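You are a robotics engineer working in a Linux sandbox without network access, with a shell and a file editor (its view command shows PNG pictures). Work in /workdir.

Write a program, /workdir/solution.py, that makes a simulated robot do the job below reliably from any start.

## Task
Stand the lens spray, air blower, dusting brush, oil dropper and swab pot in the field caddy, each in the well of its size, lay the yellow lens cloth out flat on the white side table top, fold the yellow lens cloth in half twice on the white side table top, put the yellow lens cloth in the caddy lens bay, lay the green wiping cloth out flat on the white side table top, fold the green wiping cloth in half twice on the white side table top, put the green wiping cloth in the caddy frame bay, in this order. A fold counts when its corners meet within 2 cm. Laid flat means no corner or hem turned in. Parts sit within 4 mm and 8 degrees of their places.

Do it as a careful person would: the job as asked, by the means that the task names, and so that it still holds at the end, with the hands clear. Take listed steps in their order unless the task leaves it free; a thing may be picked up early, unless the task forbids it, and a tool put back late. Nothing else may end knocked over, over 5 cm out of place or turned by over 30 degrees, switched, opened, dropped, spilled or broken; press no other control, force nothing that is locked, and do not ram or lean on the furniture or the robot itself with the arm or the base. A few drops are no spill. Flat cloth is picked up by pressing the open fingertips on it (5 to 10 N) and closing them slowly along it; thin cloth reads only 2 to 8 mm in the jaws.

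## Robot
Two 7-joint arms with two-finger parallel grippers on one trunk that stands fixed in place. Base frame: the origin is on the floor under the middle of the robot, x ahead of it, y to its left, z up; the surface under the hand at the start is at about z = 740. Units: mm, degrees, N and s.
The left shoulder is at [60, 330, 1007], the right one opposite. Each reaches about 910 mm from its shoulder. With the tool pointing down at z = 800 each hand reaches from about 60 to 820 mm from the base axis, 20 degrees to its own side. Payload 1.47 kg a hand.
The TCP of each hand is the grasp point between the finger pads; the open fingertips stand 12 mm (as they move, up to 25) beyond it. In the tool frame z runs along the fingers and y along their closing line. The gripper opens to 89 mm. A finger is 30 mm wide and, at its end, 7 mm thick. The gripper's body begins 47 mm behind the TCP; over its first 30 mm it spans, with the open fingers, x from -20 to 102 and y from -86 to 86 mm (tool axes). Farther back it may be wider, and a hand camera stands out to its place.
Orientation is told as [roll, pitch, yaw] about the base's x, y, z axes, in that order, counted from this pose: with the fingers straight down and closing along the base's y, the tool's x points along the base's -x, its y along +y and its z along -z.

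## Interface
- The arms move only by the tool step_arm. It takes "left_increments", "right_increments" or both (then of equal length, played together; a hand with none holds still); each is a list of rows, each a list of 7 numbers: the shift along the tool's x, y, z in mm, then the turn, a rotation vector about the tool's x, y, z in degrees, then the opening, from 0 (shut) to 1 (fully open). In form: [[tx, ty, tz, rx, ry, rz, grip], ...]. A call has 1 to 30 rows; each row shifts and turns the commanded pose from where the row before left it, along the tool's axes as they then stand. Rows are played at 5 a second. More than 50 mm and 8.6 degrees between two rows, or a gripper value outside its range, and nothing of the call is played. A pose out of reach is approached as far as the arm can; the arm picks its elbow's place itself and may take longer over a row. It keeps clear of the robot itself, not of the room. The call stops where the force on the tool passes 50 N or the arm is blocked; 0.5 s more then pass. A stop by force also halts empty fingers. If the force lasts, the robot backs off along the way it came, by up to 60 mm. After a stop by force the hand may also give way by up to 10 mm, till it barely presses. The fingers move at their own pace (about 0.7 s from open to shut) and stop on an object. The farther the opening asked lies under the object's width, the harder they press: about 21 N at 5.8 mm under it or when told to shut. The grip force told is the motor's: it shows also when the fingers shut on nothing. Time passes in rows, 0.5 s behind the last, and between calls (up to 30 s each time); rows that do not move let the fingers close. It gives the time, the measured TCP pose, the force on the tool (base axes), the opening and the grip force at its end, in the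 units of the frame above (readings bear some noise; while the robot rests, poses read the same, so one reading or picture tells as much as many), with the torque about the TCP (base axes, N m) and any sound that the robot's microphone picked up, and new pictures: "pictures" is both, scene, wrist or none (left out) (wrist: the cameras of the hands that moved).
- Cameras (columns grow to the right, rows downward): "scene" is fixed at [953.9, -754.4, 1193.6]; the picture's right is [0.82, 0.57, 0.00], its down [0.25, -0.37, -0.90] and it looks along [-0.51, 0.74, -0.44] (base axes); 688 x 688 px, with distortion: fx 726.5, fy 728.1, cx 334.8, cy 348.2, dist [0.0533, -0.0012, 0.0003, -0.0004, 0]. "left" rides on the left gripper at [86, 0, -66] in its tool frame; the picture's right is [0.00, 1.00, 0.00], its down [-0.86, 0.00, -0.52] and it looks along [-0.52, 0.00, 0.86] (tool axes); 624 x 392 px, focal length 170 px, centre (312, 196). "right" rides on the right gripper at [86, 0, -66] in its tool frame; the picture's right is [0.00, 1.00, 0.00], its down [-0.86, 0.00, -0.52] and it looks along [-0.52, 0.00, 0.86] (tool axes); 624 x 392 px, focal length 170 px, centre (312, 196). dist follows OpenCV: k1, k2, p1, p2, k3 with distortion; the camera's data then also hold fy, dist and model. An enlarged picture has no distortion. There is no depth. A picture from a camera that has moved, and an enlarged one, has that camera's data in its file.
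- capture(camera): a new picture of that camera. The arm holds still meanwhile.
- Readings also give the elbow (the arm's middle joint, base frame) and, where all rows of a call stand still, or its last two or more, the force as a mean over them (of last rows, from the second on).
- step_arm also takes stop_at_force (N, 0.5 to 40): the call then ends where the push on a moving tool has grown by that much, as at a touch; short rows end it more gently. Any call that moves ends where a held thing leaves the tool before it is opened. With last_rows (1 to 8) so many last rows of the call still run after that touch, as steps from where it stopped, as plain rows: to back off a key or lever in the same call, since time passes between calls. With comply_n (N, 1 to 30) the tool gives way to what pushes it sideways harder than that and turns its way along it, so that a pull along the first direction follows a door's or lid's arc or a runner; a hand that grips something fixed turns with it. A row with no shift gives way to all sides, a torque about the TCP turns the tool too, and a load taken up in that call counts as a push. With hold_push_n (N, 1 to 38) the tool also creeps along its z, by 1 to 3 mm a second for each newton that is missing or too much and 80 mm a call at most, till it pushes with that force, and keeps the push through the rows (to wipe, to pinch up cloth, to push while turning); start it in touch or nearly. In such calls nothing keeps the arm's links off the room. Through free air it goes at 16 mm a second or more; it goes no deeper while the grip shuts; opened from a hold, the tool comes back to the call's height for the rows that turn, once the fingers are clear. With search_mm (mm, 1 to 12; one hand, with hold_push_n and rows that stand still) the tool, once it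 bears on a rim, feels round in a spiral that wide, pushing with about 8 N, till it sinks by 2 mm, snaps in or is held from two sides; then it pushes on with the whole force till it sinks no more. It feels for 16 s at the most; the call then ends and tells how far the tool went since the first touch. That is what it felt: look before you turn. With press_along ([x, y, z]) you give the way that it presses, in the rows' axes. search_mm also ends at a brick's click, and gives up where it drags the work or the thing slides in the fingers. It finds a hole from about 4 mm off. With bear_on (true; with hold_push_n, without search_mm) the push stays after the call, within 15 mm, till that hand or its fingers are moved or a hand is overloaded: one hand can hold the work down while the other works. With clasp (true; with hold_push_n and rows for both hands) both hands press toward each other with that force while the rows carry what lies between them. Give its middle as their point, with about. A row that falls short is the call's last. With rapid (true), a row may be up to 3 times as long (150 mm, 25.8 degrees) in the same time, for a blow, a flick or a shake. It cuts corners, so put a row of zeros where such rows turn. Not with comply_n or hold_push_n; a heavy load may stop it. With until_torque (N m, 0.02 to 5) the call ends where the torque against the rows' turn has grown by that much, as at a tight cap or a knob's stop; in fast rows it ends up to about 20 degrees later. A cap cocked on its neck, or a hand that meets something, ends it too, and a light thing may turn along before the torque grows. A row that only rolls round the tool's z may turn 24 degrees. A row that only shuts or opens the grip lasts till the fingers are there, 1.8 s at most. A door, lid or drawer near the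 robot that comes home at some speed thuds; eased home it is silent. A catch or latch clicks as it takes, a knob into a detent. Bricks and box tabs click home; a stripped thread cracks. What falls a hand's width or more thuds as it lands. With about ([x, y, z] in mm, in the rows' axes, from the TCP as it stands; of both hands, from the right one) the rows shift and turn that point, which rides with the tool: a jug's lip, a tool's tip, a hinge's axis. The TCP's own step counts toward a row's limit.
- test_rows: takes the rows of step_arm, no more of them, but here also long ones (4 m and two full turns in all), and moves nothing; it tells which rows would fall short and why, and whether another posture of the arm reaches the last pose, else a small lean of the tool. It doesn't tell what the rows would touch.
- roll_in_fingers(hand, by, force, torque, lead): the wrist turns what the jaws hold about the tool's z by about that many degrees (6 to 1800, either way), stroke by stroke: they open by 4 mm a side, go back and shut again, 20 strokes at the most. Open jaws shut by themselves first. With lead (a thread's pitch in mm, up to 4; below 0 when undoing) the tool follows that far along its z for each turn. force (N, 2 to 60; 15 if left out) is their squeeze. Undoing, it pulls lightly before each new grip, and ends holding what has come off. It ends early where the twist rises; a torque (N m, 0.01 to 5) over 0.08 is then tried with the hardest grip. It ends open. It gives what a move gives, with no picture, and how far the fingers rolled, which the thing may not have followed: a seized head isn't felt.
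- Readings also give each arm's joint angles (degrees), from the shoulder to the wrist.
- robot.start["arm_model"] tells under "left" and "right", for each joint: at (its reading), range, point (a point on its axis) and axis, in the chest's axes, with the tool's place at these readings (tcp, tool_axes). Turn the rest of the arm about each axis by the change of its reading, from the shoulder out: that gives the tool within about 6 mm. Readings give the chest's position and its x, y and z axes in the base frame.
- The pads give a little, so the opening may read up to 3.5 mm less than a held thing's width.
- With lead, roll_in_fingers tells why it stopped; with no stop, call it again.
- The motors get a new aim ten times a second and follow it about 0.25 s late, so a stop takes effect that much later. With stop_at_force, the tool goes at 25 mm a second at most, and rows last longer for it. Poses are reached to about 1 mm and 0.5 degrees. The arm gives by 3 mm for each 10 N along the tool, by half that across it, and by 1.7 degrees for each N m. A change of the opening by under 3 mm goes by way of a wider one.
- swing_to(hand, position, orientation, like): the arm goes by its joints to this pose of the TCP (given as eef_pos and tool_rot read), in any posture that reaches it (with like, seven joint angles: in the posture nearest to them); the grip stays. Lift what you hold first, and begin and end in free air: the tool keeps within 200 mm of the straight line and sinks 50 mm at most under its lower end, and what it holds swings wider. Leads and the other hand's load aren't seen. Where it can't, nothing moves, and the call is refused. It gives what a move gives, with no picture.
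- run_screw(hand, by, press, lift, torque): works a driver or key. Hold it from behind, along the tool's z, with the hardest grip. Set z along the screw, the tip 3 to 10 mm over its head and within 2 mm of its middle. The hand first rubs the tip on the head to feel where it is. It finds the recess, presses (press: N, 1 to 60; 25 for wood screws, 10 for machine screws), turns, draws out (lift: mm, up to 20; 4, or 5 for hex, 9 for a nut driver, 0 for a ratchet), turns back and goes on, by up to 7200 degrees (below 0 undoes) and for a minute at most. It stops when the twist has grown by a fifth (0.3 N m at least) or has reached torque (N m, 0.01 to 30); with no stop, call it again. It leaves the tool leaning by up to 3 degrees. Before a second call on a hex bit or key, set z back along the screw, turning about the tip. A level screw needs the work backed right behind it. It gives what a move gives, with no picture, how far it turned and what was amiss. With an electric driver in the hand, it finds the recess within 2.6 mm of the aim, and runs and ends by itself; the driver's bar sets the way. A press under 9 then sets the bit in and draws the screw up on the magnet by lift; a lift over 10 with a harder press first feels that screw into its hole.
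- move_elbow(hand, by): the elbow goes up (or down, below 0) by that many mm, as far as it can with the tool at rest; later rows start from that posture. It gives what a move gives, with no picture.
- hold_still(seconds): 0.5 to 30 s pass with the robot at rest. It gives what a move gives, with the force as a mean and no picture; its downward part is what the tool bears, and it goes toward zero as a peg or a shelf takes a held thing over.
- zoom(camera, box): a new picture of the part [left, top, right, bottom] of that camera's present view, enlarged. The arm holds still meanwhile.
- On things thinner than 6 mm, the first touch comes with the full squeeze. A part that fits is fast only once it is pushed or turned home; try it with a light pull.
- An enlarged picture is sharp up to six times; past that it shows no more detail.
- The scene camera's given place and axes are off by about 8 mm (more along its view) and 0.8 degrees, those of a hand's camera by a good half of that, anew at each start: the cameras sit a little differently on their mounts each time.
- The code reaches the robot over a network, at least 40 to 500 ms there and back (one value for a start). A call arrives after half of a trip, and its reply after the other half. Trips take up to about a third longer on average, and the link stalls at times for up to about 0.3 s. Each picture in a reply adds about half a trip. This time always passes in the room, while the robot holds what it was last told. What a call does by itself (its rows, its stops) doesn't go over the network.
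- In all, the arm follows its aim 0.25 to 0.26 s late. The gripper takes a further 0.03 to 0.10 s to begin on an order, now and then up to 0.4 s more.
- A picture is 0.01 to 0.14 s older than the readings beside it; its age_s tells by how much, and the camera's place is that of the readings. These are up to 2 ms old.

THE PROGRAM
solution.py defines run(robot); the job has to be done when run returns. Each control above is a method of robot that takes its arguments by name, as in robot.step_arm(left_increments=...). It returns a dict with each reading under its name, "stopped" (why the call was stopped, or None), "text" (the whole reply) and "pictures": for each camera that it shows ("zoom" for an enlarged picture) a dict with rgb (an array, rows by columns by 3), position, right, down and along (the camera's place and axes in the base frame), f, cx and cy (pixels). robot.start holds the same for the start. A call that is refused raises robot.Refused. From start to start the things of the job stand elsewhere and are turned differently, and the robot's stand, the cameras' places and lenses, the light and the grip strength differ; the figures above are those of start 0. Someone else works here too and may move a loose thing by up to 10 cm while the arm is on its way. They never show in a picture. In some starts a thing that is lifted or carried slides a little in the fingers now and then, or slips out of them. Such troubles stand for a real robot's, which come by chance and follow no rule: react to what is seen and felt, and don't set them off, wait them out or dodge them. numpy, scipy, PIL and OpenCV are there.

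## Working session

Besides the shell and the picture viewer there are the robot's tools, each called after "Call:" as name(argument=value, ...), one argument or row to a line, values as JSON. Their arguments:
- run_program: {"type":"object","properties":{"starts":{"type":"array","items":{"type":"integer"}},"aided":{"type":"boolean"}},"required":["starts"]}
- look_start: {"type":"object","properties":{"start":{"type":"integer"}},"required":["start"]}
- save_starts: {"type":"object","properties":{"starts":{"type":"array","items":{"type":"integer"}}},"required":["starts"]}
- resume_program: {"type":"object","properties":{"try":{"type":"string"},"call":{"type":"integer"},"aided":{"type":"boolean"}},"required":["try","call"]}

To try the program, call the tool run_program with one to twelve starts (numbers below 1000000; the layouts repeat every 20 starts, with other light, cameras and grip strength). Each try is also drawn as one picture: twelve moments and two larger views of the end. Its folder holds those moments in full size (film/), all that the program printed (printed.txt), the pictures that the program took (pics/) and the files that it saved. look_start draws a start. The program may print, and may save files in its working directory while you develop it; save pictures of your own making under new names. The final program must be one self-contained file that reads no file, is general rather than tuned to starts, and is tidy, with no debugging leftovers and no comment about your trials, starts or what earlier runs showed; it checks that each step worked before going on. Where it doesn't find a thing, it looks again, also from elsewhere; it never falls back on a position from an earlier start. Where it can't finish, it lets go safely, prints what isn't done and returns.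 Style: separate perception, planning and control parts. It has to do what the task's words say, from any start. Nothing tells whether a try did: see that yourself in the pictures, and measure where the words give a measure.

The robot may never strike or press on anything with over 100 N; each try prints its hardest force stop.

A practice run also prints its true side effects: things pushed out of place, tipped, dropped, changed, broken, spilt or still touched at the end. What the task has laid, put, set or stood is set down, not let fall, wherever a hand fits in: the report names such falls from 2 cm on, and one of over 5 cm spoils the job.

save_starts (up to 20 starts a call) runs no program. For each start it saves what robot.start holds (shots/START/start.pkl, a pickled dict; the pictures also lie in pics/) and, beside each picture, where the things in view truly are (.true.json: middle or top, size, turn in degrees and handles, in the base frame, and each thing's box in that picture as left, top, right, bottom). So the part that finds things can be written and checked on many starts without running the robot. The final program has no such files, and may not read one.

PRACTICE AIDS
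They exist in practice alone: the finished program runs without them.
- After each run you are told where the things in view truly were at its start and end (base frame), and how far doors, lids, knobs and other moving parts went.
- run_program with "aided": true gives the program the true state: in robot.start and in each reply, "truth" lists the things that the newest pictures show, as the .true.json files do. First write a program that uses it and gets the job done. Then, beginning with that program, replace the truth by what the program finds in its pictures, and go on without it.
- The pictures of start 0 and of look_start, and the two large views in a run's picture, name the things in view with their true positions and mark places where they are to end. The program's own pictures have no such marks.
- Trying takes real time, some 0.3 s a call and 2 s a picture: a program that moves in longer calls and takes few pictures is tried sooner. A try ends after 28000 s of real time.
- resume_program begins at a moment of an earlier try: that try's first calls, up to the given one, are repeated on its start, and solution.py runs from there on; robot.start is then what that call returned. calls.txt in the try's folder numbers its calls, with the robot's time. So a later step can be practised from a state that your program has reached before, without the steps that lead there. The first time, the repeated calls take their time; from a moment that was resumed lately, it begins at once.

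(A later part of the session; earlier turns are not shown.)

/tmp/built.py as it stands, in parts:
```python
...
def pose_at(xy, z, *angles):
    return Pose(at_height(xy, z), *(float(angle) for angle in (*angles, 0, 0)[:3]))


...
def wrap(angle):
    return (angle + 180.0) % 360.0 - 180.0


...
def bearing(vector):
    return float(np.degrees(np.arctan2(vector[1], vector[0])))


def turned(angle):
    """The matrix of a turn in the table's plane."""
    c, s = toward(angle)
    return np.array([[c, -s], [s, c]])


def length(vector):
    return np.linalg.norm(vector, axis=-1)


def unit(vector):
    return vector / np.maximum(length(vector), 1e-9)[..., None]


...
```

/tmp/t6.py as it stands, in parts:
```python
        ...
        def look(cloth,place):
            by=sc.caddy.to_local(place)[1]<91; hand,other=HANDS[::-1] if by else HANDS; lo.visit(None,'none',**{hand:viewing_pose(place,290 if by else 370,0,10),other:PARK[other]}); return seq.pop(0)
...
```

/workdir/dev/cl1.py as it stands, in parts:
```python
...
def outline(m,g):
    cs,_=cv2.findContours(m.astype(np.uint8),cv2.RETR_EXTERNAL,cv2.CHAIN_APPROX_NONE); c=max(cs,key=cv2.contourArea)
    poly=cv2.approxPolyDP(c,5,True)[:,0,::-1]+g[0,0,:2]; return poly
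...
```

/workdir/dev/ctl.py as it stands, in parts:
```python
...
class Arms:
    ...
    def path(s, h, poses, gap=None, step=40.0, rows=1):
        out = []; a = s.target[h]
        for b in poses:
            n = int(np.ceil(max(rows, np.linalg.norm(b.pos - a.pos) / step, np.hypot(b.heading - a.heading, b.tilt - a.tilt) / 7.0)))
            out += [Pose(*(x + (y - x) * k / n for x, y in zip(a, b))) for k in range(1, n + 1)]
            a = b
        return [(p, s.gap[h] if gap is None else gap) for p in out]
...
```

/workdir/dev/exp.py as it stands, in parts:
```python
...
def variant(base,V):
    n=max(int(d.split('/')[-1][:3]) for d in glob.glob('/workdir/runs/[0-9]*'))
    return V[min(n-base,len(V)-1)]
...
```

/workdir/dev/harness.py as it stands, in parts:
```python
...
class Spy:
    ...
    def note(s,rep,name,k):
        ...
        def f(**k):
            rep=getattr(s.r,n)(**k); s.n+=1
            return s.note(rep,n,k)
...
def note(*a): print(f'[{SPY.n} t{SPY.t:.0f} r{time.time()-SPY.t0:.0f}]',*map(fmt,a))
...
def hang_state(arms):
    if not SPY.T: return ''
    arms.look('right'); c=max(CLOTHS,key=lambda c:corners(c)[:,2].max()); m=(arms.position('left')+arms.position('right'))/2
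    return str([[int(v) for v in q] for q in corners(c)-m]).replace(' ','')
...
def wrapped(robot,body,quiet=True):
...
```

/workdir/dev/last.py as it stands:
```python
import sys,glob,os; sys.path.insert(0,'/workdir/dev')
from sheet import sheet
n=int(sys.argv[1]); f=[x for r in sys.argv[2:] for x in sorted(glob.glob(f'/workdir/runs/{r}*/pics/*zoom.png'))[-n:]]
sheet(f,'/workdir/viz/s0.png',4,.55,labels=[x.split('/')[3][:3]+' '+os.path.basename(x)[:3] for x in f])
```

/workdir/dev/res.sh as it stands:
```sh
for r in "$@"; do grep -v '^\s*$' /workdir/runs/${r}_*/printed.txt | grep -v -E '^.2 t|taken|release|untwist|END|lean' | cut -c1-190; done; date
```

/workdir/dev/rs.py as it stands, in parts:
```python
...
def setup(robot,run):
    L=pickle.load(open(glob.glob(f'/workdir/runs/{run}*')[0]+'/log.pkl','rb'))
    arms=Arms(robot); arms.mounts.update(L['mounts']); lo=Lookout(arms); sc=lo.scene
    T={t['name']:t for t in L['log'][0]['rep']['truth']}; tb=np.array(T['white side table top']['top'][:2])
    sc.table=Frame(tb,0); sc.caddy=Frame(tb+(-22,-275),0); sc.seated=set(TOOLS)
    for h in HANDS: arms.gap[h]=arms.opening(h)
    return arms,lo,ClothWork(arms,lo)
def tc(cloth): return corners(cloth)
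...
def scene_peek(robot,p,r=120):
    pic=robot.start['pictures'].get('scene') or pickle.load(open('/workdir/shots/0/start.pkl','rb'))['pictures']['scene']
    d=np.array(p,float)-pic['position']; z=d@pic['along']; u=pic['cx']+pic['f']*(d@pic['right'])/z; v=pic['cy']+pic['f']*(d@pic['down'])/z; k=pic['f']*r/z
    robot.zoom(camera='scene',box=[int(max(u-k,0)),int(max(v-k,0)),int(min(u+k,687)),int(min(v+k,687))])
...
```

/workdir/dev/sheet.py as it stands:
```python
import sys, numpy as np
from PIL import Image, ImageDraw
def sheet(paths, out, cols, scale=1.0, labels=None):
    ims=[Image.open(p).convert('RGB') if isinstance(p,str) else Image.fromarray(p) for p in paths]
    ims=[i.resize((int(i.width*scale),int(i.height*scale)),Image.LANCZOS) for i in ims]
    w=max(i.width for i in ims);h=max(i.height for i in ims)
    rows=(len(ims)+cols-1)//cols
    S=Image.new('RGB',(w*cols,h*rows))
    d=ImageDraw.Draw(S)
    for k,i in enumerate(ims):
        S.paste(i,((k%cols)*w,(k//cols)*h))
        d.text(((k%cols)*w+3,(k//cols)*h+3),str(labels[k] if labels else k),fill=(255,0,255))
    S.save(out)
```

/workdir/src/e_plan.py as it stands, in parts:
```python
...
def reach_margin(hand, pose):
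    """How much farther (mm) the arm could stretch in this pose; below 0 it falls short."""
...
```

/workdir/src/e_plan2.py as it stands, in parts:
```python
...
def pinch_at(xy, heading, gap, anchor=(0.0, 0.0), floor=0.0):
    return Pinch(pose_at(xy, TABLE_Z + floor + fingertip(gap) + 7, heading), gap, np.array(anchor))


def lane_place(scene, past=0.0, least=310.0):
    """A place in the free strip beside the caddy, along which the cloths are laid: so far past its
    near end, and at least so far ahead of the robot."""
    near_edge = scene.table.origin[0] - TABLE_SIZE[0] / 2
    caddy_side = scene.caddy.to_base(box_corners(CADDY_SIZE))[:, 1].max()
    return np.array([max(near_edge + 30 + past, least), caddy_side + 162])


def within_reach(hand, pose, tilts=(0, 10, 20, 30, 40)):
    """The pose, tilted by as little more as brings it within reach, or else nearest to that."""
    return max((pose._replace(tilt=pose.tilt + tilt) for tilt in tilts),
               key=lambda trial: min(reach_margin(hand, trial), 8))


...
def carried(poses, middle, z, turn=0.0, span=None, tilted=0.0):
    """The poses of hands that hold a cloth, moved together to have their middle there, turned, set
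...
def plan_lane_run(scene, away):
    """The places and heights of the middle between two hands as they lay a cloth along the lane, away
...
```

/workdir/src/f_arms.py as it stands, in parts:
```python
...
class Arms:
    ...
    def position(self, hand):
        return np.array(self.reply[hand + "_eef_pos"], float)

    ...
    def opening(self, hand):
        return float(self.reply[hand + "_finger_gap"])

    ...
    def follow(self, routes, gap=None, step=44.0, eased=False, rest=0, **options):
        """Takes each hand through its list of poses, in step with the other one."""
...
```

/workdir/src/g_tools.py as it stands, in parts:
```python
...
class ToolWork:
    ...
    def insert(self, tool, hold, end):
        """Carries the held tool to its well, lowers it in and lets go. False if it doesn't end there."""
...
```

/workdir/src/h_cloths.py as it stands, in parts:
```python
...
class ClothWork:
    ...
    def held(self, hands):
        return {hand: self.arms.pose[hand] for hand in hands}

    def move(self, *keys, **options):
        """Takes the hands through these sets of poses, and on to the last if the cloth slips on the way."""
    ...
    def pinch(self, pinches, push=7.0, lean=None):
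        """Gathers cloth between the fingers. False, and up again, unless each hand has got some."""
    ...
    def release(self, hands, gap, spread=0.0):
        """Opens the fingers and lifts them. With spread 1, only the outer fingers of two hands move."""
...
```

```bash
cd /workdir && grep -n "def peek\|def scene_peek\|def setup" -A14 dev/rs.py | head -60; cat > dev/lab.py <<'EOF'
from exp import *
def perp(o,a,b,side=16,hem=8,gap=32.):
    left,right=sorted((np.array(a[:2],float),np.array(b[:2],float)),key=lambda p:-p[1]); u=unit(right-left); n=turned(90)@u; n*=np.sign((o.middle-left)@n); h=bearing(-u)
    return {"left":pinch_at(left+side*u+(hem+gap/2+3.5)*n,h,gap,n),"right":pinch_at(right-side*u+(hem+gap/2+3.5)*n,h,gap,n)}
def para(o,a,b,side=9,hem=9,gap=32.):
    left,right=sorted((np.array(a[:2],float),np.array(b[:2],float)),key=lambda p:-p[1]); u=unit(right-left); n=turned(90)@u; n*=np.sign((o.middle-left)@n); h=bearing(-u)-90
    return {"left":pinch_at(left+hem*n+(side+gap/2+3.5)*u,h,gap,u),"right":pinch_at(right+hem*n-(side+gap/2+3.5)*u,h,gap,-u)}
def hang2(w,outline,peeks=True,stations=None,flip=False,slack=6,step=44.):
    arms, poses = w.arms, w.held(HANDS)
    left, right = (poses[hand].pos[:2] for hand in HANDS)
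    middle, turn = (left + right) / 2, wrap(90 - bearing(left - right))
    away=((turned(turn) @ (outline.middle - middle))[0] < 0)!=flip
    (start, high), *run = plan_lane_run(w.scene, away)
    if stations: end=run[-1][0]; way=unit(end-start); run=[(end-b*way,z) for b,z in stations]; start=run[0][0]
    w.move(carried(poses, (middle + outline.middle) / 2, 880, 0.2 * turn, tilted=1.0),
              carried(poses, middle + 0.7 * (start - middle), high - 20, 0.7 * turn, tilted=0.6),
              carried(poses, start, high, turn), rest=2)
    taut = carried(poses, start, high, turn, max(240, length(left - right)))
    arms.follow({hand: [pose] for hand, pose in taut.items()}, step=3, stop_at_force=2.0)
    span = length((arms.position("left") - arms.position("right"))[:2]) - slack
    note('  span', length(left - right), span, turn, start, [arms.opening(hand) for hand in HANDS])
    note('  hangs', hang_state(arms))
    K=[carried(poses, place + (0, max(span / 2 - 100, 0)), z, turn, span) for place, z in run]
    if peeks:
        scene_peek(arms,np.r_[start,900],200)
        for k in K[:-1]: w.move(k,step=step); scene_peek(arms,np.r_[(k['left'].pos+k['right'].pos)[:2]/2,860],200)
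        w.move(K[-1],step=step)
    else: w.move(*K,step=step)
    w.release(HANDS, CORNER_GAP)
    w.place = run[-1][0] + 110 * unit(start - run[-1][0])
EOF
cat > solution.py <<'EOF'
import sys; sys.path.insert(0,'/workdir/dev')
from lab import *
def body(robot):
    arms,lo,w=setup(robot,'051_start149'); c=CLOTHS[0]; w.place=tc(c).mean(0)[:2]; o=w.look(c)
    C=tc(c); f=variant(52,[perp,para])
    P=f(o,C[2],C[3]); note({h:(p.pose,reach_margin(h,p.pose)) for h,p in P.items()})
    P=f(o,o.box[np.argsort(o.box[:,0])[0]],o.box[np.argsort(o.box[:,0])[1]])
    if w.pinch(P): hang2(w,o)
    o=w.look(c)
def run(robot): wrapped(robot,body)
EOF
grep -n "^158\|^ *158" runs/051_start149/calls.txt | cut -c1-200; python3 -c "import solution"
```

```text
3:def setup(robot,run):
4-    L=pickle.load(open(glob.glob(f'/workdir/runs/{run}*')[0]+'/log.pkl','rb'))
5-    arms=Arms(robot); arms.mounts.update(L['mounts']); lo=Lookout(arms); sc=lo.scene
6-    T={t['name']:t for t in L['log'][0]['rep']['truth']}; tb=np.array(T['white side table top']['top'][:2])
7-    sc.table=Frame(tb,0); sc.caddy=Frame(tb+(-22,-275),0); sc.seated=set(TOOLS)
8-    for h in HANDS: arms.gap[h]=arms.opening(h)
9-    return arms,lo,ClothWork(arms,lo)
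10-def tc(cloth): return corners(cloth)
11-def spread(cloth,dim=2):
12-    C=tc(cloth)[:,:dim]; return max(length(a-b) for a in C for b in C)
13:def peek(arms,hand,p,r=90):
14-    p=np.array(p,float); p=np.r_[p,760][:3]
15-    return arms.look(hand,[p+(a,b,c) for a in(-r,r) for b in(-r,r) for c in(-r/2,r/2)])
16:def scene_peek(robot,p,r=120):
17-    pic=robot.start['pictures'].get('scene') or pickle.load(open('/workdir/shots/0/start.pkl','rb'))['pictures']['scene']
18-    d=np.array(p,float)-pic['position']; z=d@pic['along']; u=pic['cx']+pic['f']*(d@pic['right'])/z; v=pic['cy']+pic['f']*(d@pic['down'])/z; k=pic['f']*r/z
19-    robot.zoom(camera='scene',box=[int(max(u-k,0)),int(max(v-k,0)),int(min(u+k,687)),int(min(v+k,687))])
20-def bull(w,hand,tip,inward,inner=26,gap=44,push=6,both=False,head=None):
21-    """outer finger on the table beyond tip; inner finger on the cloth"""
22-    P=tip+inward*(inner-gap/2); H=easy_heading(hand,P,bearing(inward)+90,180) if head is None else head
23-    return w.pinch({hand:Pinch(pose_at(P,PINCH_Z,H),gap,np.zeros(2) if both else inward)},push=push)
24-def sweep(w,hand,edge,inward,inner=26,gap=44,push=6,roll=0.,tilt=0.,head=None,anchor=1.):
25-    """outer finger beyond the edge, lower by roll"""
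26-    H=easy_heading(hand,edge,bearing(inward)+90,180) if head is None else head
27-    sgn=np.sign(toward(H-90)@-inward)   # +y finger is the outer one
28-    P=edge+inward*(inner-gap/2)-inward*22*np.sin(np.radians(roll))-toward(H)*22*np.sin(np.radians(tilt))
29-    return w.pinch({hand:Pinch(pose_at(P,PINCH_Z,H,tilt,sgn*roll),gap,anchor*inward)},push=push)
158:158 331.6 s zoom
```

```bash
cd /workdir && sed -i 's/scene_peek(arms,/scene_peek(arms.robot,/g' dev/lab.py && ls runs | tail -1
```

```text
051_start151
```

Call:
resume_program(
  try="051_start149",
  call=158,
  aided=true,
)

```text
start 149: the program ran to its end; ended at 369 s after 22 calls; force stops 0; side effects: none; picture: runs/052_start149/film.png
truly, at the start (base frame, mm): dusting brush middle [457.0, 141.0, 785.0], turned -69.0 degrees; lens spray middle [427.0, 4.0, 790.0], turned -84.0 degrees; oil dropper middle [349.0, 75.0, 772.0], turned 46.0 degrees; air blower middle [348.0, 9.0, 799.0], turned 62.0 degrees; swab pot middle [599.0, 4.0, 780.0], turned 141.0 degrees; yellow lens cloth middle [417.0, 313.0, 755.0], its own corners [[340.0, 347.0, 741.0], [391.0, 320.0, 741.0], [497.0, 216.0, 741.0], [355.0, 313.0, 760.0]], 27% lying open; white side table top top [560.0, 98.0, 740.0], turned -90.0 degrees; caddy lens bay top [394.0, -177.0, 744.0], turned -90.0 degrees; green wiping cloth middle [565.0, 322.0, 757.0], its own corners [[598.0, 371.0, 741.0], [621.0, 303.0, 742.0], [605.0, 305.0, 780.0], [471.0, 347.0, 741.0]], 26% lying open; caddy frame bay top [559.0, -177.0, 744.0], turned -90.0 degrees; field caddy middle [538.0, -177.0, 757.0], turned -90.0 degrees; stub aerial middle [495.0, -349.0, 795.0], turned -90.0 degrees; stub aerial middle [495.0,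 -393.0, 795.0], turned -90.0 degrees; green key cap middle [333.0, -365.0, 775.0], turned -90.0 degrees; round cell middle [435.0, -415.0, 781.0], turned -90.0 degrees; round cell middle [383.0, -415.0, 781.0], turned -90.0 degrees
truly, at the end (base frame, mm): dusting brush middle [665.0, -118.0, 789.0], turned -119.0 degrees; lens spray middle [666.0, -177.0, 793.0], turned -161.0 degrees; oil dropper middle [665.0, -238.0, 776.0], turned -1.0 degrees; air blower middle [729.0, -135.0, 803.0], turned 29.0 degrees; swab pot middle [730.0, -220.0, 784.0], turned 103.0 degrees; yellow lens cloth middle [431.0, 99.0, 743.0], its own corners [[343.0, 216.0, 741.0], [502.0, 189.0, 741.0], [562.0, -19.0, 742.0], [322.0, -26.0, 741.0]], 86% lying open; white side table top top [560.0, 98.0, 740.0], turned -90.0 degrees; caddy lens bay top [394.0, -177.0, 744.0], turned -90.0 degrees; green wiping cloth middle [565.0, 322.0, 757.0], its own corners [[598.0, 371.0, 741.0], [621.0, 303.0, 742.0], [605.0, 305.0, 780.0], [471.0, 347.0, 741.0]], 26% lying open; caddy frame bay top [559.0, -177.0, 744.0], turned -90.0 degrees; green key cap middle [333.0, -365.0, 775.0], turned -90.0 degrees; round cell middle [383.0, -415.0, 781.0], turned -90.0 degrees; stub aerial middle [495.0, -349.0, 795.0], turned -90.0 degrees; red key cap middle [333.0, -415.0, 775.0], turned -90.0 degrees; round cell middle [435.0, -415.0, 781.0], turned -90.0 degrees; stub aerial middle [495.0, -393.0, 795.0], turned -90.0 degrees
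truly, parts that move: bench scale tare button slides from 0 (shut) to 2 (open) mm: -0 at the start, -0 to -0 on the way, -0 at the end; servo tester switch turns from -22 (shut) to 22 (open) degrees: -22 at the start, -22 to -22 on the way, -22 at the end
352 r47]   span 217.75 235.00 -1.24 [700.0,76.0] (2.00 1.90)
  [10] > taken
[10 t352 r49]   hangs [[0,118,-26],[-17,114,-219],[-13,-114,-232],[-5,-113,-37]]
[18 t361 r78]   release ((2.00 [343.9,210.7,768.0]) (1.90 [343.3,-24.3,769.4]))
[22 t369 r88] SEEN yellow 56077 [236.4,255.0] [1.2,0.0,0.0,26.0] open 0.86 top 762.0 [[343,216,741],[502,189,741],[562,-19,742],[322,-26,741]] 
[22 t369 r88] END
```

Call:
resume_program(
  try="051_start149",
  call=158,
  aided=true,
)

```text
start 149: the program ran to its end; ended at 367 s after 21 calls; force stops 0; side effects: none; picture: runs/053_start149/film.png
truly, at the start (base frame, mm): dusting brush middle [457.0, 141.0, 785.0], turned -69.0 degrees; lens spray middle [427.0, 4.0, 790.0], turned -84.0 degrees; oil dropper middle [349.0, 75.0, 772.0], turned 46.0 degrees; air blower middle [348.0, 9.0, 799.0], turned 62.0 degrees; swab pot middle [599.0, 4.0, 780.0], turned 141.0 degrees; yellow lens cloth middle [417.0, 313.0, 755.0], its own corners [[340.0, 347.0, 741.0], [391.0, 320.0, 741.0], [497.0, 216.0, 741.0], [355.0, 313.0, 760.0]], 27% lying open; white side table top top [560.0, 98.0, 740.0], turned -90.0 degrees; caddy lens bay top [394.0, -177.0, 744.0], turned -90.0 degrees; green wiping cloth middle [565.0, 322.0, 757.0], its own corners [[598.0, 371.0, 741.0], [621.0, 303.0, 742.0], [605.0, 305.0, 780.0], [471.0, 347.0, 741.0]], 26% lying open; caddy frame bay top [559.0, -177.0, 744.0], turned -90.0 degrees; field caddy middle [538.0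, -177.0, 757.0], turned -90.0 degrees; stub aerial middle [495.0, -349.0, 795.0], turned -90.0 degrees; stub aerial middle [495.0, -393.0, 795.0], turned -90.0 degrees; green key cap middle [333.0, -365.0, 775.0], turned -90.0 degrees; round cell middle [435.0, -415.0, 781.0], turned -90.0 degrees; round cell middle [383.0, -415.0, 781.0], turned -90.0 degrees
truly, at the end (base frame, mm): dusting brush middle [665.0, -118.0, 789.0], turned -119.0 degrees; lens spray middle [666.0, -177.0, 793.0], turned -161.0 degrees; oil dropper middle [665.0, -238.0, 776.0], turned -1.0 degrees; air blower middle [729.0, -135.0, 803.0], turned 29.0 degrees; swab pot middle [730.0, -220.0, 784.0], turned 103.0 degrees; yellow lens cloth middle [461.0, 76.0, 742.0], its own corners [[378.0, 184.0, 743.0], [538.0, 161.0, 741.0], [587.0, -48.0, 742.0], [343.0, -40.0, 741.0]], 90% lying open; white side table top top [560.0, 98.0, 740.0], turned -90.0 degrees; caddy lens bay top [394.0, -177.0, 744.0], turned -90.0 degrees; green wiping cloth middle [565.0, 322.0, 757.0], its own corners [[598.0, 371.0, 741.0], [621.0, 303.0, 742.0], [605.0, 305.0, 780.0], [471.0, 347.0, 741.0]], 26% lying open; caddy frame bay top [559.0, -177.0, 744.0], turned -90.0 degrees; green key cap middle [333.0, -365.0, 775.0], turned -90.0 degrees; round cell middle [383.0, -415.0, 781.0], turned -90.0 degrees; stub aerial middle [495.0, -349.0, 795.0], turned -90.0 degrees; red key cap middle [333.0, -415.0, 775.0], turned -90.0 degrees; round cell middle [435.0, -415.0, 781.0], turned -90.0 degrees; stub aerial middle [495.0, -393.0, 795.0], turned -90.0 degrees
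)
[8 t351 r34]   span 164.02 177.70 -0.94 [700.0,76.0] (2.20 2.10)
  [9] > taken
[9 t351 r35]   hangs [[37,96,-20],[12,105,-203],[35,-118,-225],[12,-97,-33]]
[17 t360 r61]   release ((2.20 [344.6,164.7,768.1]) (2.10 [345.1,-12.7,770.1]))
[21 t366 r69] SEEN yellow 58706 [251.0,252.0] [9.0,1.1,25.8,4.7] open 0.9 top 754.0 [[378,184,743],[538,161,741],[587,-48,742],[343,-40,741]] 
[21 t366 r69] END
```

```bash
cd /workdir && dev/res.sh 052 053; python3 dev/last.py 7 052 053
```

```text
[7 t345 r25]   pinched ((2.00 [360.2,178.7,765.9]) (1.90 [364.9,-39.0,766.3]))
[9 t352 r47]   span 217.75 235.00 -1.24 [700.0,76.0] (2.00 1.90)
[10 t352 r49]   hangs [[0,118,-26],[-17,114,-219],[-13,-114,-232],[-5,-113,-37]]
[22 t369 r88] SEEN yellow 56077 [236.4,255.0] [1.2,0.0,0.0,26.0] open 0.86 top 762.0 [[343,216,741],[502,189,741],[562,-19,742],[322,-26,741]] 
[6 t344 r16]   pinched ((2.20 [327.4,150.9,766.1]) (2.10 [330.1,-13.1,765.9]))
[8 t351 r34]   span 164.02 177.70 -0.94 [700.0,76.0] (2.20 2.10)
[9 t351 r35]   hangs [[37,96,-20],[12,105,-203],[35,-118,-225],[12,-97,-33]]
[21 t366 r69] SEEN yellow 58706 [251.0,252.0] [9.0,1.1,25.8,4.7] open 0.9 top 754.0 [[378,184,743],[538,161,741],[587,-48,742],[343,-40,741]] 
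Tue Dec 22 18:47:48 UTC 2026
```

View /workdir/viz/s0.png

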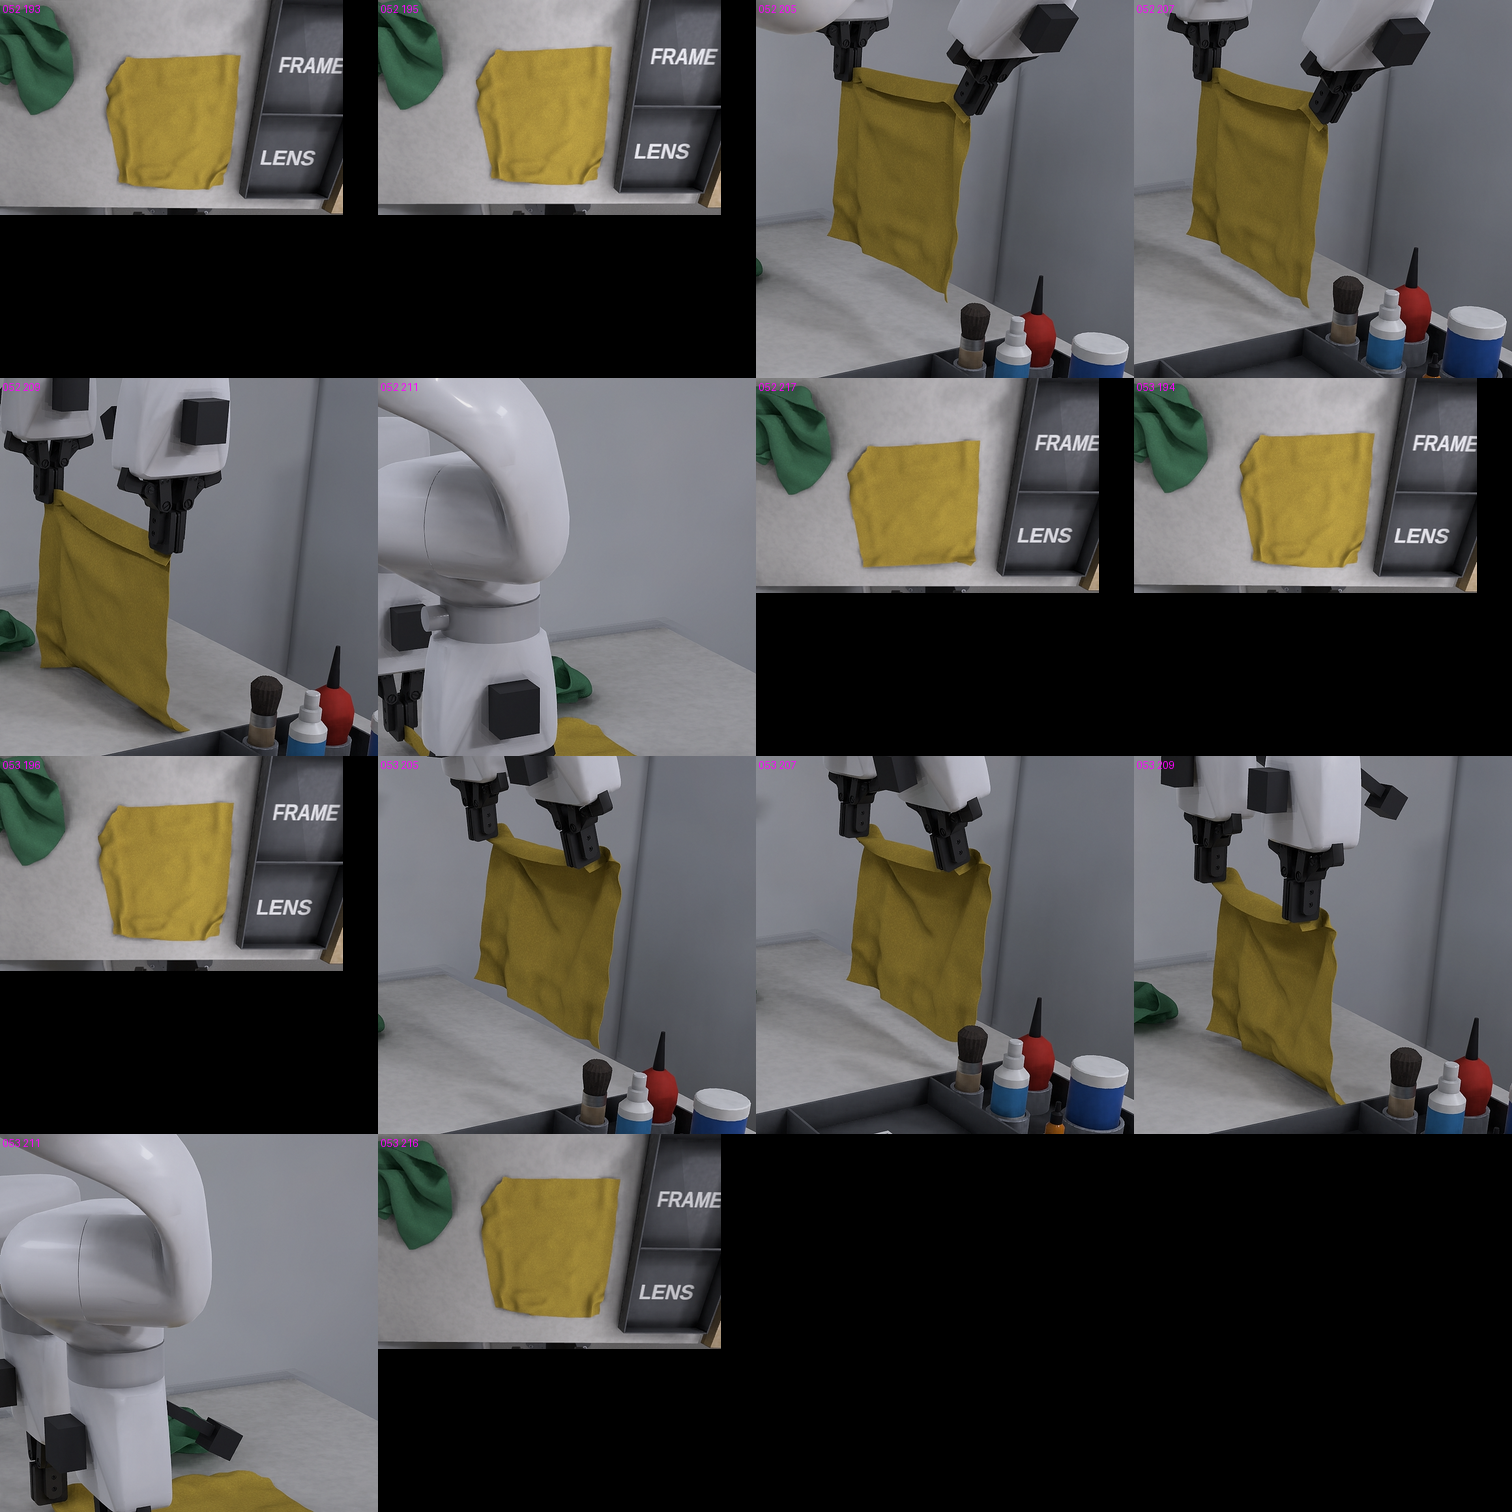

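```bash
cd /workdir && cat >> dev/lab.py <<'EOF'
def carried2(poses,middle,z,turn=0.,span=None,tilted=0.):
    c=np.mean([p.pos[:2] for p in poses.values()],axis=0); out={}
    for h,p in poses.items():
        arm=turned(turn)@(p.pos[:2]-c); g=pose_at(middle+(arm if span is None else unit(arm)*span/2),z,p.heading+turn,tilted*p.tilt)
        out[h]=within_reach(h,g,(0,10,-10,20,-20,30,-30,40))
    return out
def edge_lay(w,outline,peeks=True,slack=6,step=44.,st=((-35,1030),(-35,900),(20,860),(180,795),(300,770)),spread=1.):
    arms, poses = w.arms, w.held(HANDS)
    left, right = (poses[hand].pos[:2] for hand in HANDS)
    middle, turn = (left + right) / 2, wrap(90 - bearing(left - right))
    xe=w.scene.table.origin[0]-285; y=lane_place(w.scene)[1]; start=np.array([max(xe+100,380),y]); high=1040
    w.move(carried2(poses, (middle + outline.middle) / 2, 880, 0.2 * turn, tilted=1.0),
              carried2(poses, middle + 0.7 * (start - middle), high - 20, 0.7 * turn, tilted=0.6),
              carried2(poses, start, high, turn), rest=2)
    taut = carried2(poses, start, high, turn, max(240, length(left - right)))
    arms.follow({hand: [pose] for hand, pose in taut.items()}, step=3, stop_at_force=2.0)
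    span = length((arms.position("left") - arms.position("right"))[:2]) - slack
    note('  span', length(left - right), span, turn, start, [arms.opening(hand) for hand in HANDS])
    K=[carried2(poses,np.array([xe+d,y+max(span/2-90,0)]),z,turn,span) for d,z in st]
    note([[p.tilt for p in k.values()] for k in K])
    if peeks:
        for k in K[:-1]: w.move(k,step=step); note([arms.position(h) for h in HANDS]); scene_peek(arms.robot,np.r_[(k['left'].pos+k['right'].pos)[:2]/2,800],220)
        w.move(K[-1],step=step)
    else: w.move(*K,step=step)
    w.release(HANDS, CORNER_GAP,spread)
    w.place = np.array([xe+st[-1][0]-110,y])
EOF
cat > solution.py <<'EOF'
import sys; sys.path.insert(0,'/workdir/dev')
from lab import *
def body(robot):
    run,peeks=variant(54,[('051_start149',True),('051_start150',True)])
    arms,lo,w=setup(robot,run); c=CLOTHS[0]; w.place=tc(c).mean(0)[:2]; o=w.look(c)
    P=para(o,o.box[np.argsort(o.box[:,0])[0]],o.box[np.argsort(o.box[:,0])[1]])
    if w.pinch(P): edge_lay(w,o,peeks)
    o=w.look(c)
def run(robot): wrapped(robot,body)
EOF
python3 -c "import solution"
```

```text
(no output)
```

Call:
resume_program(
  try="051_start149",
  call=158,
  aided=true,
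)

```text
start 149: the program ran to its end; ended at 371 s after 24 calls; force stops 0; side effects: none; picture: runs/054_start149/film.png
truly, at the start (base frame, mm): dusting brush middle [457.0, 141.0, 785.0], turned -69.0 degrees; lens spray middle [427.0, 4.0, 790.0], turned -84.0 degrees; oil dropper middle [349.0, 75.0, 772.0], turned 46.0 degrees; air blower middle [348.0, 9.0, 799.0], turned 62.0 degrees; swab pot middle [599.0, 4.0, 780.0], turned 141.0 degrees; yellow lens cloth middle [417.0, 313.0, 755.0], its own corners [[340.0, 347.0, 741.0], [391.0, 320.0, 741.0], [497.0, 216.0, 741.0], [355.0, 313.0, 760.0]], 27% lying open; white side table top top [560.0, 98.0, 740.0], turned -90.0 degrees; caddy lens bay top [394.0, -177.0, 744.0], turned -90.0 degrees; green wiping cloth middle [565.0, 322.0, 757.0], its own corners [[598.0, 371.0, 741.0], [621.0, 303.0, 742.0], [605.0, 305.0, 780.0], [471.0, 347.0, 741.0]], 26% lying open; caddy frame bay top [559.0, -177.0, 744.0], turned -90.0 degrees; field caddy middle [538.0, -177.0, 757.0], turned -90.0 degrees; stub aerial middle [495.0, -349.0, 795.0], turned -90.0 degrees; stub aerial middle [495.0, -393.0, 795.0], turned -90.0 degrees; green key cap middle [333.0, -365.0, 775.0], turned -90.0 degrees; round cell middle [435.0, -415.0, 781.0], turned -90.0 degrees; round cell middle [383.0, -415.0, 781.0], turned -90.0 degrees
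truly, at the end (base frame, mm): dusting brush middle [665.0, -118.0, 789.0], turned -119.0 degrees; lens spray middle [666.0, -177.0, 793.0], turned -161.0 degrees; oil dropper middle [665.0, -238.0, 776.0], turned -1.0 degrees; air blower middle [729.0, -135.0, 803.0], turned 29.0 degrees; swab pot middle [730.0, -220.0, 784.0], turned 103.0 degrees; yellow lens cloth middle [521.0, 76.0, 743.0], its own corners [[608.0, 177.0, 749.0], [418.0, 204.0, 745.0], [398.0, -44.0, 741.0], [567.0, -43.0, 742.0]], 76% lying open; white side table top top [560.0, 98.0, 740.0], turned -90.0 degrees; caddy lens bay top [394.0, -177.0, 744.0], turned -90.0 degrees; green wiping cloth middle [565.0, 322.0, 757.0], its own corners [[598.0, 371.0, 741.0], [621.0, 303.0, 742.0], [605.0, 305.0, 780.0], [471.0, 347.0, 741.0]], 26% lying open; caddy frame bay top [559.0, -177.0, 744.0], turned -90.0 degrees; green key cap middle [333.0, -365.0, 775.0], turned -90.0 degrees; round cell middle [383.0, -415.0, 781.0], turned -90.0 degrees; stub aerial middle [495.0, -349.0, 795.0], turned -90.0 degrees; red key cap middle [333.0, -415.0, 775.0], turned -90.0 degrees; round cell middle [435.0, -415.0, 781.0], turned -90.0 degrees; stub aerial middle [495.0, -393.0, 795.0], turned -90.0 degrees
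truly, parts that move: bench scale tare button slides from 0 (shut) to 2 (open) mm: -0 at the start, -0 to -0 on the way, -0 at the end
40] ([240.8,169.1,901.9] [241.4,-11.7,898.5])
[14 t356 r45] ([293.7,167.3,860.4] [297.6,-12.6,858.4])
[17 t360 r54] ([455.0,164.5,792.9] [454.7,-14.8,795.1])
[19 t362 r60]   release ((2.00 [576.4,165.7,768.7]) (2.10 [573.2,-15.1,771.4]))
[24 t370 r68] SEEN yellow 49354 [204.0,251.7] [1.6,1.2,0.0,6.5] open 0.76 top 757.0 [[608,177,749],[418,204,745],[398,-44,741],[567,-43,742]] 
[24 t370 r68] END
```

Call:
resume_program(
  try="051_start150",
  call=157,
  aided=true,
)

```text
start 150: the program ran to its end; ended at 330 s after 26 calls; force stops 0; side effects: none; picture: runs/055_start150/film.png
truly, at the start (base frame, mm): dusting brush middle [457.0, 147.0, 785.0], turned 90.0 degrees; lens spray middle [321.0, 61.0, 790.0], turned 78.0 degrees; oil dropper middle [476.0, 104.0, 772.0], turned 117.0 degrees; air blower middle [485.0, 40.0, 799.0], turned 68.0 degrees; swab pot middle [536.0, 178.0, 780.0], turned -178.0 degrees; yellow lens cloth middle [367.0, 363.0, 755.0], its own corners [[290.0, 397.0, 741.0], [341.0, 370.0, 741.0], [447.0, 266.0, 741.0], [305.0, 364.0, 760.0]], 27% lying open; white side table top top [510.0, 148.0, 740.0], turned -90.0 degrees; caddy lens bay top [344.0, -127.0, 744.0], turned -90.0 degrees; green wiping cloth middle [514.0, 373.0, 757.0], its own corners [[548.0, 421.0, 741.0], [571.0, 353.0, 742.0], [555.0, 356.0, 780.0], [421.0, 398.0, 741.0]], 26% lying open; caddy frame bay top [509.0, -127.0, 744.0], turned -90.0 degrees; field caddy middle [488.0, -127.0, 757.0], turned -90.0 degrees; stub aerial middle [445.0, -299.0, 795.0], turned -90.0 degrees; stub aerial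 middle [445.0, -343.0, 795.0], turned -90.0 degrees; bench scale middle [595.0, -335.0, 769.0], turned -90.0 degrees; green key cap middle [283.0, -315.0, 775.0], turned -90.0 degrees; round cell middle [385.0, -365.0, 781.0], turned -90.0 degrees
truly, at the end (base frame, mm): dusting brush middle [616.0, -68.0, 789.0], turned 111.0 degrees; lens spray middle [616.0, -127.0, 793.0], turned 37.0 degrees; oil dropper middle [616.0, -187.0, 776.0], turned 85.0 degrees; air blower middle [680.0, -83.0, 803.0], turned 43.0 degrees; swab pot middle [680.0, -171.0, 784.0], turned 129.0 degrees; yellow lens cloth middle [455.0, 137.0, 743.0], its own corners [[340.0, 262.0, 747.0], [337.0, 18.0, 741.0], [523.0, 21.0, 744.0], [515.0, 252.0, 742.0]], 83% lying open; white side table top top [510.0, 148.0, 740.0], turned -90.0 degrees; caddy lens bay top [344.0, -127.0, 744.0], turned -90.0 degrees; green wiping cloth middle [514.0, 372.0, 757.0], its own corners [[548.0, 421.0, 741.0], [571.0, 353.0, 742.0], [555.0, 355.0, 780.0], [421.0, 397.0, 741.0]], 26% lying open; caddy frame bay top [509.0, -127.0, 744.0], turned -90.0 degrees; stub aerial middle [445.0, -299.0, 795.0], turned -90.0 degrees; stub aerial middle [445.0, -343.0, 795.0], turned -90.0 degrees; round cell middle [385.0, -365.0, 781.0], turned -90.0 degrees; round cell middle [333.0, -365.0, 781.0], turned -90.0 degrees; green key cap middle [283.0, -315.0, 775.0], turned -90.0 degrees; stub aerial middle [445.0, -387.0, 795.0], turned -90.0 degrees
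truly, parts that move: bench scale tare button slides from 0 (shut) to 2 (open) mm: -0 at the start, -0 to -0 on the way, -0 at the end
t315 r44] ([191.1,214.6,898.6] [190.3,38.7,901.3])
[14 t316 r48] ([243.0,214.9,859.5] [245.5,37.4,860.1])
[17 t319 r57] ([405.0,213.1,795.1] [404.0,35.9,793.7])
[19 t321 r62]   release ((2.20 [525.2,215.1,768.6]) (2.10 [523.9,36.4,769.4]))
[26 t329 r71] SEEN yellow 53639 [219.3,253.7] [4.6,7.8,2.2,5.4] open 0.83 top 757.0 [[340,262,747],[337,18,741],[523,21,744],[515,252,742]] 
[26 t329 r71] END
```

```bash
cd /workdir && dev/res.sh 054 055; python3 dev/last.py 6 054 055
```

```text
[6 t344 r15]   pinched ((2.20 [327.3,150.9,766.0]) (2.10 [330.0,-12.9,766.0]))
[8 t349 r28]   span 163.82 178.90 -0.94 [380.0,76.0] (2.00 2.10)
[8 t349 r28] ((0.00 0.00) (0.00 0.00) (0.00 0.00) (0.00 0.00) (0.00 0.00))
[10 t352 r35] ([239.5,167.1,1031.1] [240.9,-12.8,1026.8])
[12 t355 r40] ([240.8,169.1,901.9] [241.4,-11.7,898.5])
[14 t356 r45] ([293.7,167.3,860.4] [297.6,-12.6,858.4])
[17 t360 r54] ([455.0,164.5,792.9] [454.7,-14.8,795.1])
[24 t370 r68] SEEN yellow 49354 [204.0,251.7] [1.6,1.2,0.0,6.5] open 0.76 top 757.0 [[608,177,749],[418,204,745],[398,-44,741],[567,-43,742]] 
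[6 t304 r18]   pinched ((2.20 [415.0,178.8,765.9]) (2.10 [423.6,30.0,765.8]))
[8 t310 r31]   span 149.05 177.10 -3.31 [380.0,126.0] (2.20 2.10)
[8 t310 r31] ((-10.00 0.00) (-20.00 0.00) (-10.00 0.00) (0.00 0.00) (0.00 0.00))
[10 t313 r39] ([190.2,214.6,1029.6] [190.5,37.9,1029.2])
[12 t315 r44] ([191.1,214.6,898.6] [190.3,38.7,901.3])
[14 t316 r48] ([243.0,214.9,859.5] [245.5,37.4,860.1])
[17 t319 r57] ([405.0,213.1,795.1] [404.0,35.9,793.7])
[26 t329 r71] SEEN yellow 53639 [219.3,253.7] [4.6,7.8,2.2,5.4] open 0.83 top 757.0 [[340,262,747],[337,18,741],[523,21,744],[515,252,742]] 
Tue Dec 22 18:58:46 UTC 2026
```

View /workdir/viz/s0.png

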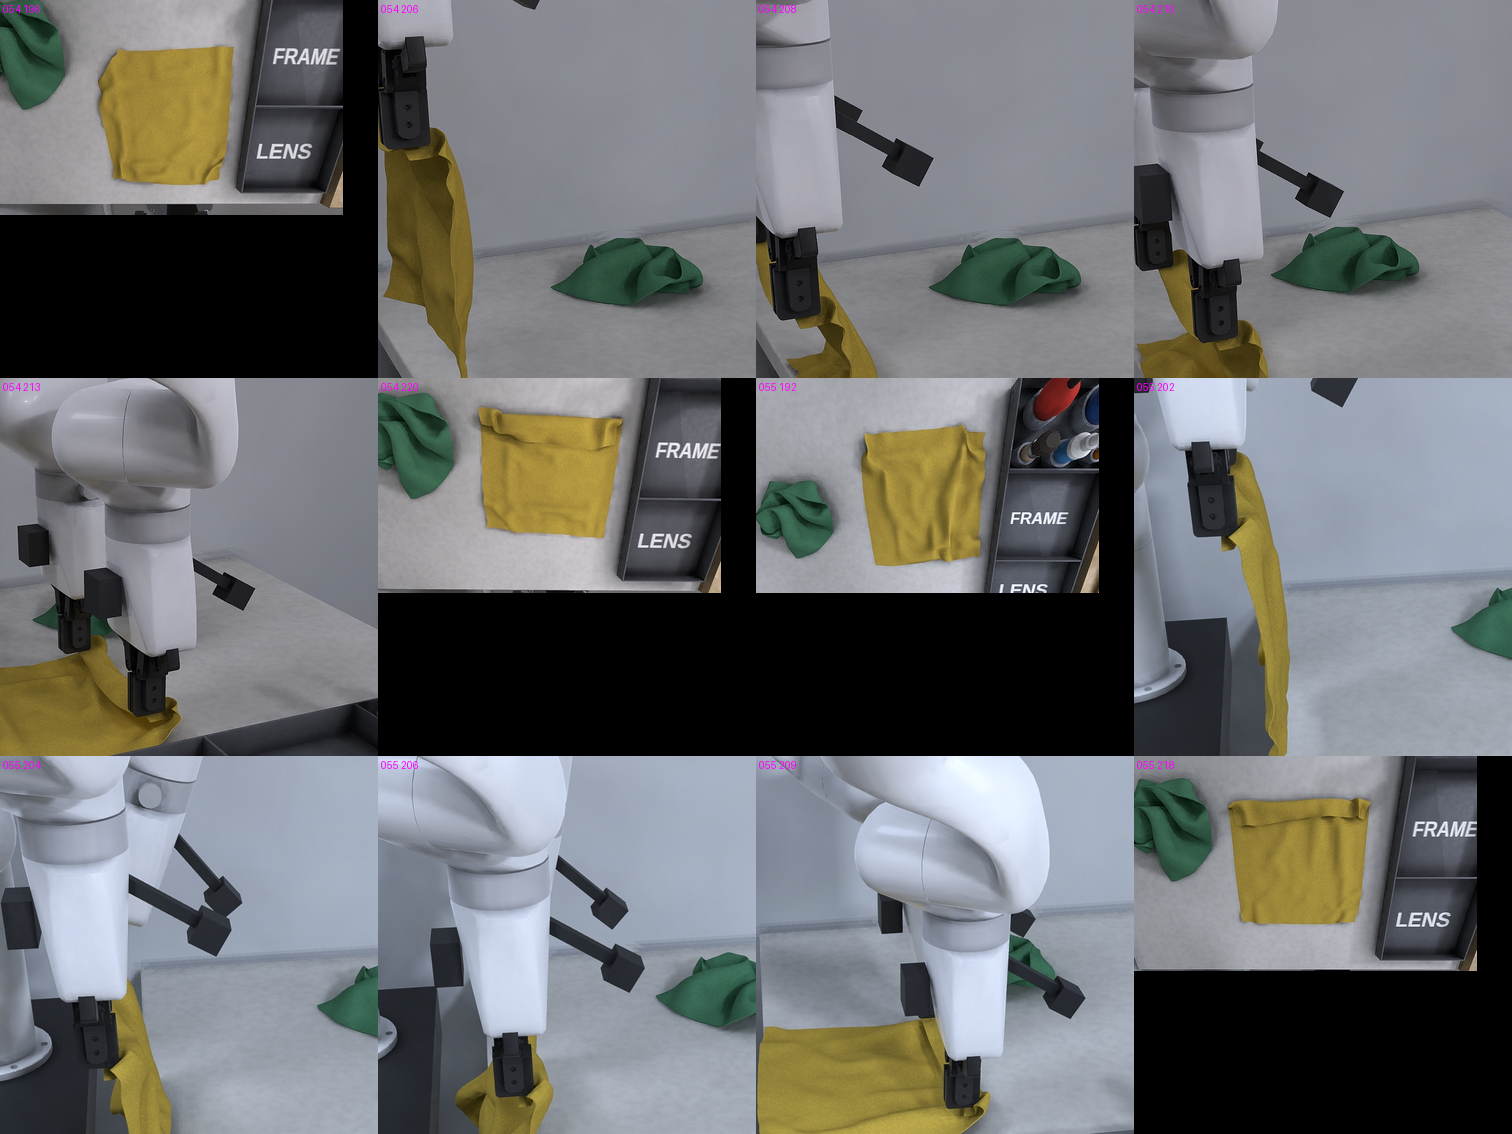

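```bash
cd /workdir && cat /tmp/v4.py; grep -h -B1 -E 'STEP (quarter|even|put)' runs/051_*/printed.txt | grep -v '^--' | sed 's/^\[\([0-9]*\)[^]]*\]/\1/; s/SEEN //' | cut -c1-165 | paste - - | sed 's/[0-9]* STEP//'; python3 /tmp/v4.py 051
```

```text
import sys; sys.path.insert(0,'/workdir/dev')
from ortho import *
imgs=[]
for r in sys.argv[1:]:
  for d in sorted(glob.glob(f'/workdir/runs/{r}*')):
    S=seen_list(os.path.basename(d)); N=[int(l[1:].split()[0]) for l in open(d+'/printed.txt') if 'STEP put' in l]
    for i,e in enumerate(S):
        if e['n'] in N: imgs+=[ortho(x,140,1.3) for x in S[i-3:i+1]]
tile(imgs,4)
198 yellow 16626 [131.5,133.4] [6.3,3.7,7.1,8.8] open 0.27 top 757.0 [[523,103,749],[519,99,749],[514,98,744],[514,97,754]] SP 11/12	 quarter True True
206 yellow 16061 [129.6,129.8] [4.2,4.0,3.7,5.4] open 0.26 top 760.0 [[521,100,746],[519,99,744],[515,99,744],[521,93,755]] SP 8/14	 even_corners True True
218 yellow 14472 [125.9,139.5] [16.8,0.0,6.7,4.0] open 0.22 top 781.0 [[493,-228,763],[488,-226,761],[483,-229,756],[485,-223,772]] SP 10/17	 put_in_bay True True
155 yellow 17935 [147.8,153.2] [11.7,21.0,16.4,32.5] open 0.29 top 772.0 [[494,108,747],[504,108,741],[550,108,743],[526,98,742]] SP 56/56	 quarter True False
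152 yellow 15763 [128.7,130.1] [9.6,3.5,7.6,9.8] open 0.25 top 768.0 [[503,105,741],[489,99,741],[517,58,741],[489,98,757]] SP 50/51	 quarter True True
160 yellow 15598 [128.7,129.4] [7.8,3.5,6.3,9.4] open 0.25 top 767.0 [[499,103,741],[492,100,741],[518,57,741],[487,96,755]] SP 50/52	 even_corners True True
172 yellow 14358 [124.3,143.3] [8.7,1.7,18.5,8.4] open 0.21 top 784.0 [[458,-226,755],[441,-224,745],[417,-202,745],[456,-214,753]] SP 48/49	 put_in_bay True False
211 yellow 16949 [127.8,153.3] [8.4,25.9,16.8,11.7] open 0.27 top 778.0 [[495,90,744],[503,92,742],[472,104,750],[510,95,741]] SP 39/40	 quarter True False
195 yellow 16748 [128.6,139.4] [5.2,7.6,6.9,11.7] open 0.27 top 764.0 [[493,102,746],[509,77,740],[511,100,741],[507,99,741]] SP 30/30	 quarter True True
203 yellow 16170 [129.1,130.6] [3.5,5.5,5.9,4.0] open 0.27 top 757.0 [[491,97,745],[501,77,740],[502,98,741],[500,98,741]] SP 22/23	 even_corners True True
216 yellow 14136 [122.6,154.0] [34.1,5.4,15.1,3.4] open 0.21 top 784.0 [[396,-224,753],[377,-209,748],[392,-232,755],[390,-235,765]] SP 29/34	 put_in_bay True False
195 yellow 16652 [132.2,132.9] [4.7,4.3,7.0,13.5] open 0.27 top 756.0 [[515,154,747],[513,155,741],[502,154,741],[499,155,745]] SP 16/16	 quarter True True
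203 yellow 15919 [129.1,130.3] [5.2,4.2,3.4,1.7] open 0.26 top 761.0 [[511,150,751],[512,151,743],[507,151,741],[511,149,759]] SP 5/19	 even_corners True True
216 yellow 15113 [130.7,134.0] [2.1,13.3,0.0,3.4] open 0.22 top 776.0 [[395,-176,765],[392,-168,747],[394,-167,747],[392,-174,768]] SP 9/22	 put_in_bay True False
138 yellow 16084 [132.3,139.3] [13.2,25.6,11.5,14.2] open 0.26 top 780.0 [[466,101,742],[484,100,742],[488,100,741],[467,76,741]] SP 32/32	 quarter True True
146 yellow 15395 [130.8,131.5] [15.0,18.5,10.0,6.9] open 0.25 top 775.0 [[471,97,746],[474,98,746],[477,96,745],[458,73,741]] SP 30/30	 even_corners True True
158 yellow 17209 [127.1,180.2] [16.3,15.4,0.0,24.2] open 0.23 top 809.0 [[446,-234,759],[445,-227,752],[435,-227,750],[366,-136,746]] 	 put_in_bay True False
253 yellow 16893 [129.2,143.1] [9.7,14.1,4.9,11.1] open 0.27 top 777.0 [[487,101,747],[512,92,741],[509,100,743],[505,99,744]] SP 27/27	 quarter True True
261 yellow 16307 [129.1,133.6] [4.0,5.0,5.2,7.0] open 0.26 top 762.0 [[483,92,749],[498,90,741],[495,95,744],[492,94,747]] SP 15/17	 even_corners True True
273 yellow 16306 [135.3,136.8] [5.8,0.0,6.8,2.4] open 0.25 top 777.0 [[440,-227,768],[433,-226,744],[438,-223,762],[437,-230,760]] SP 7/25	 put_in_bay True True
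```

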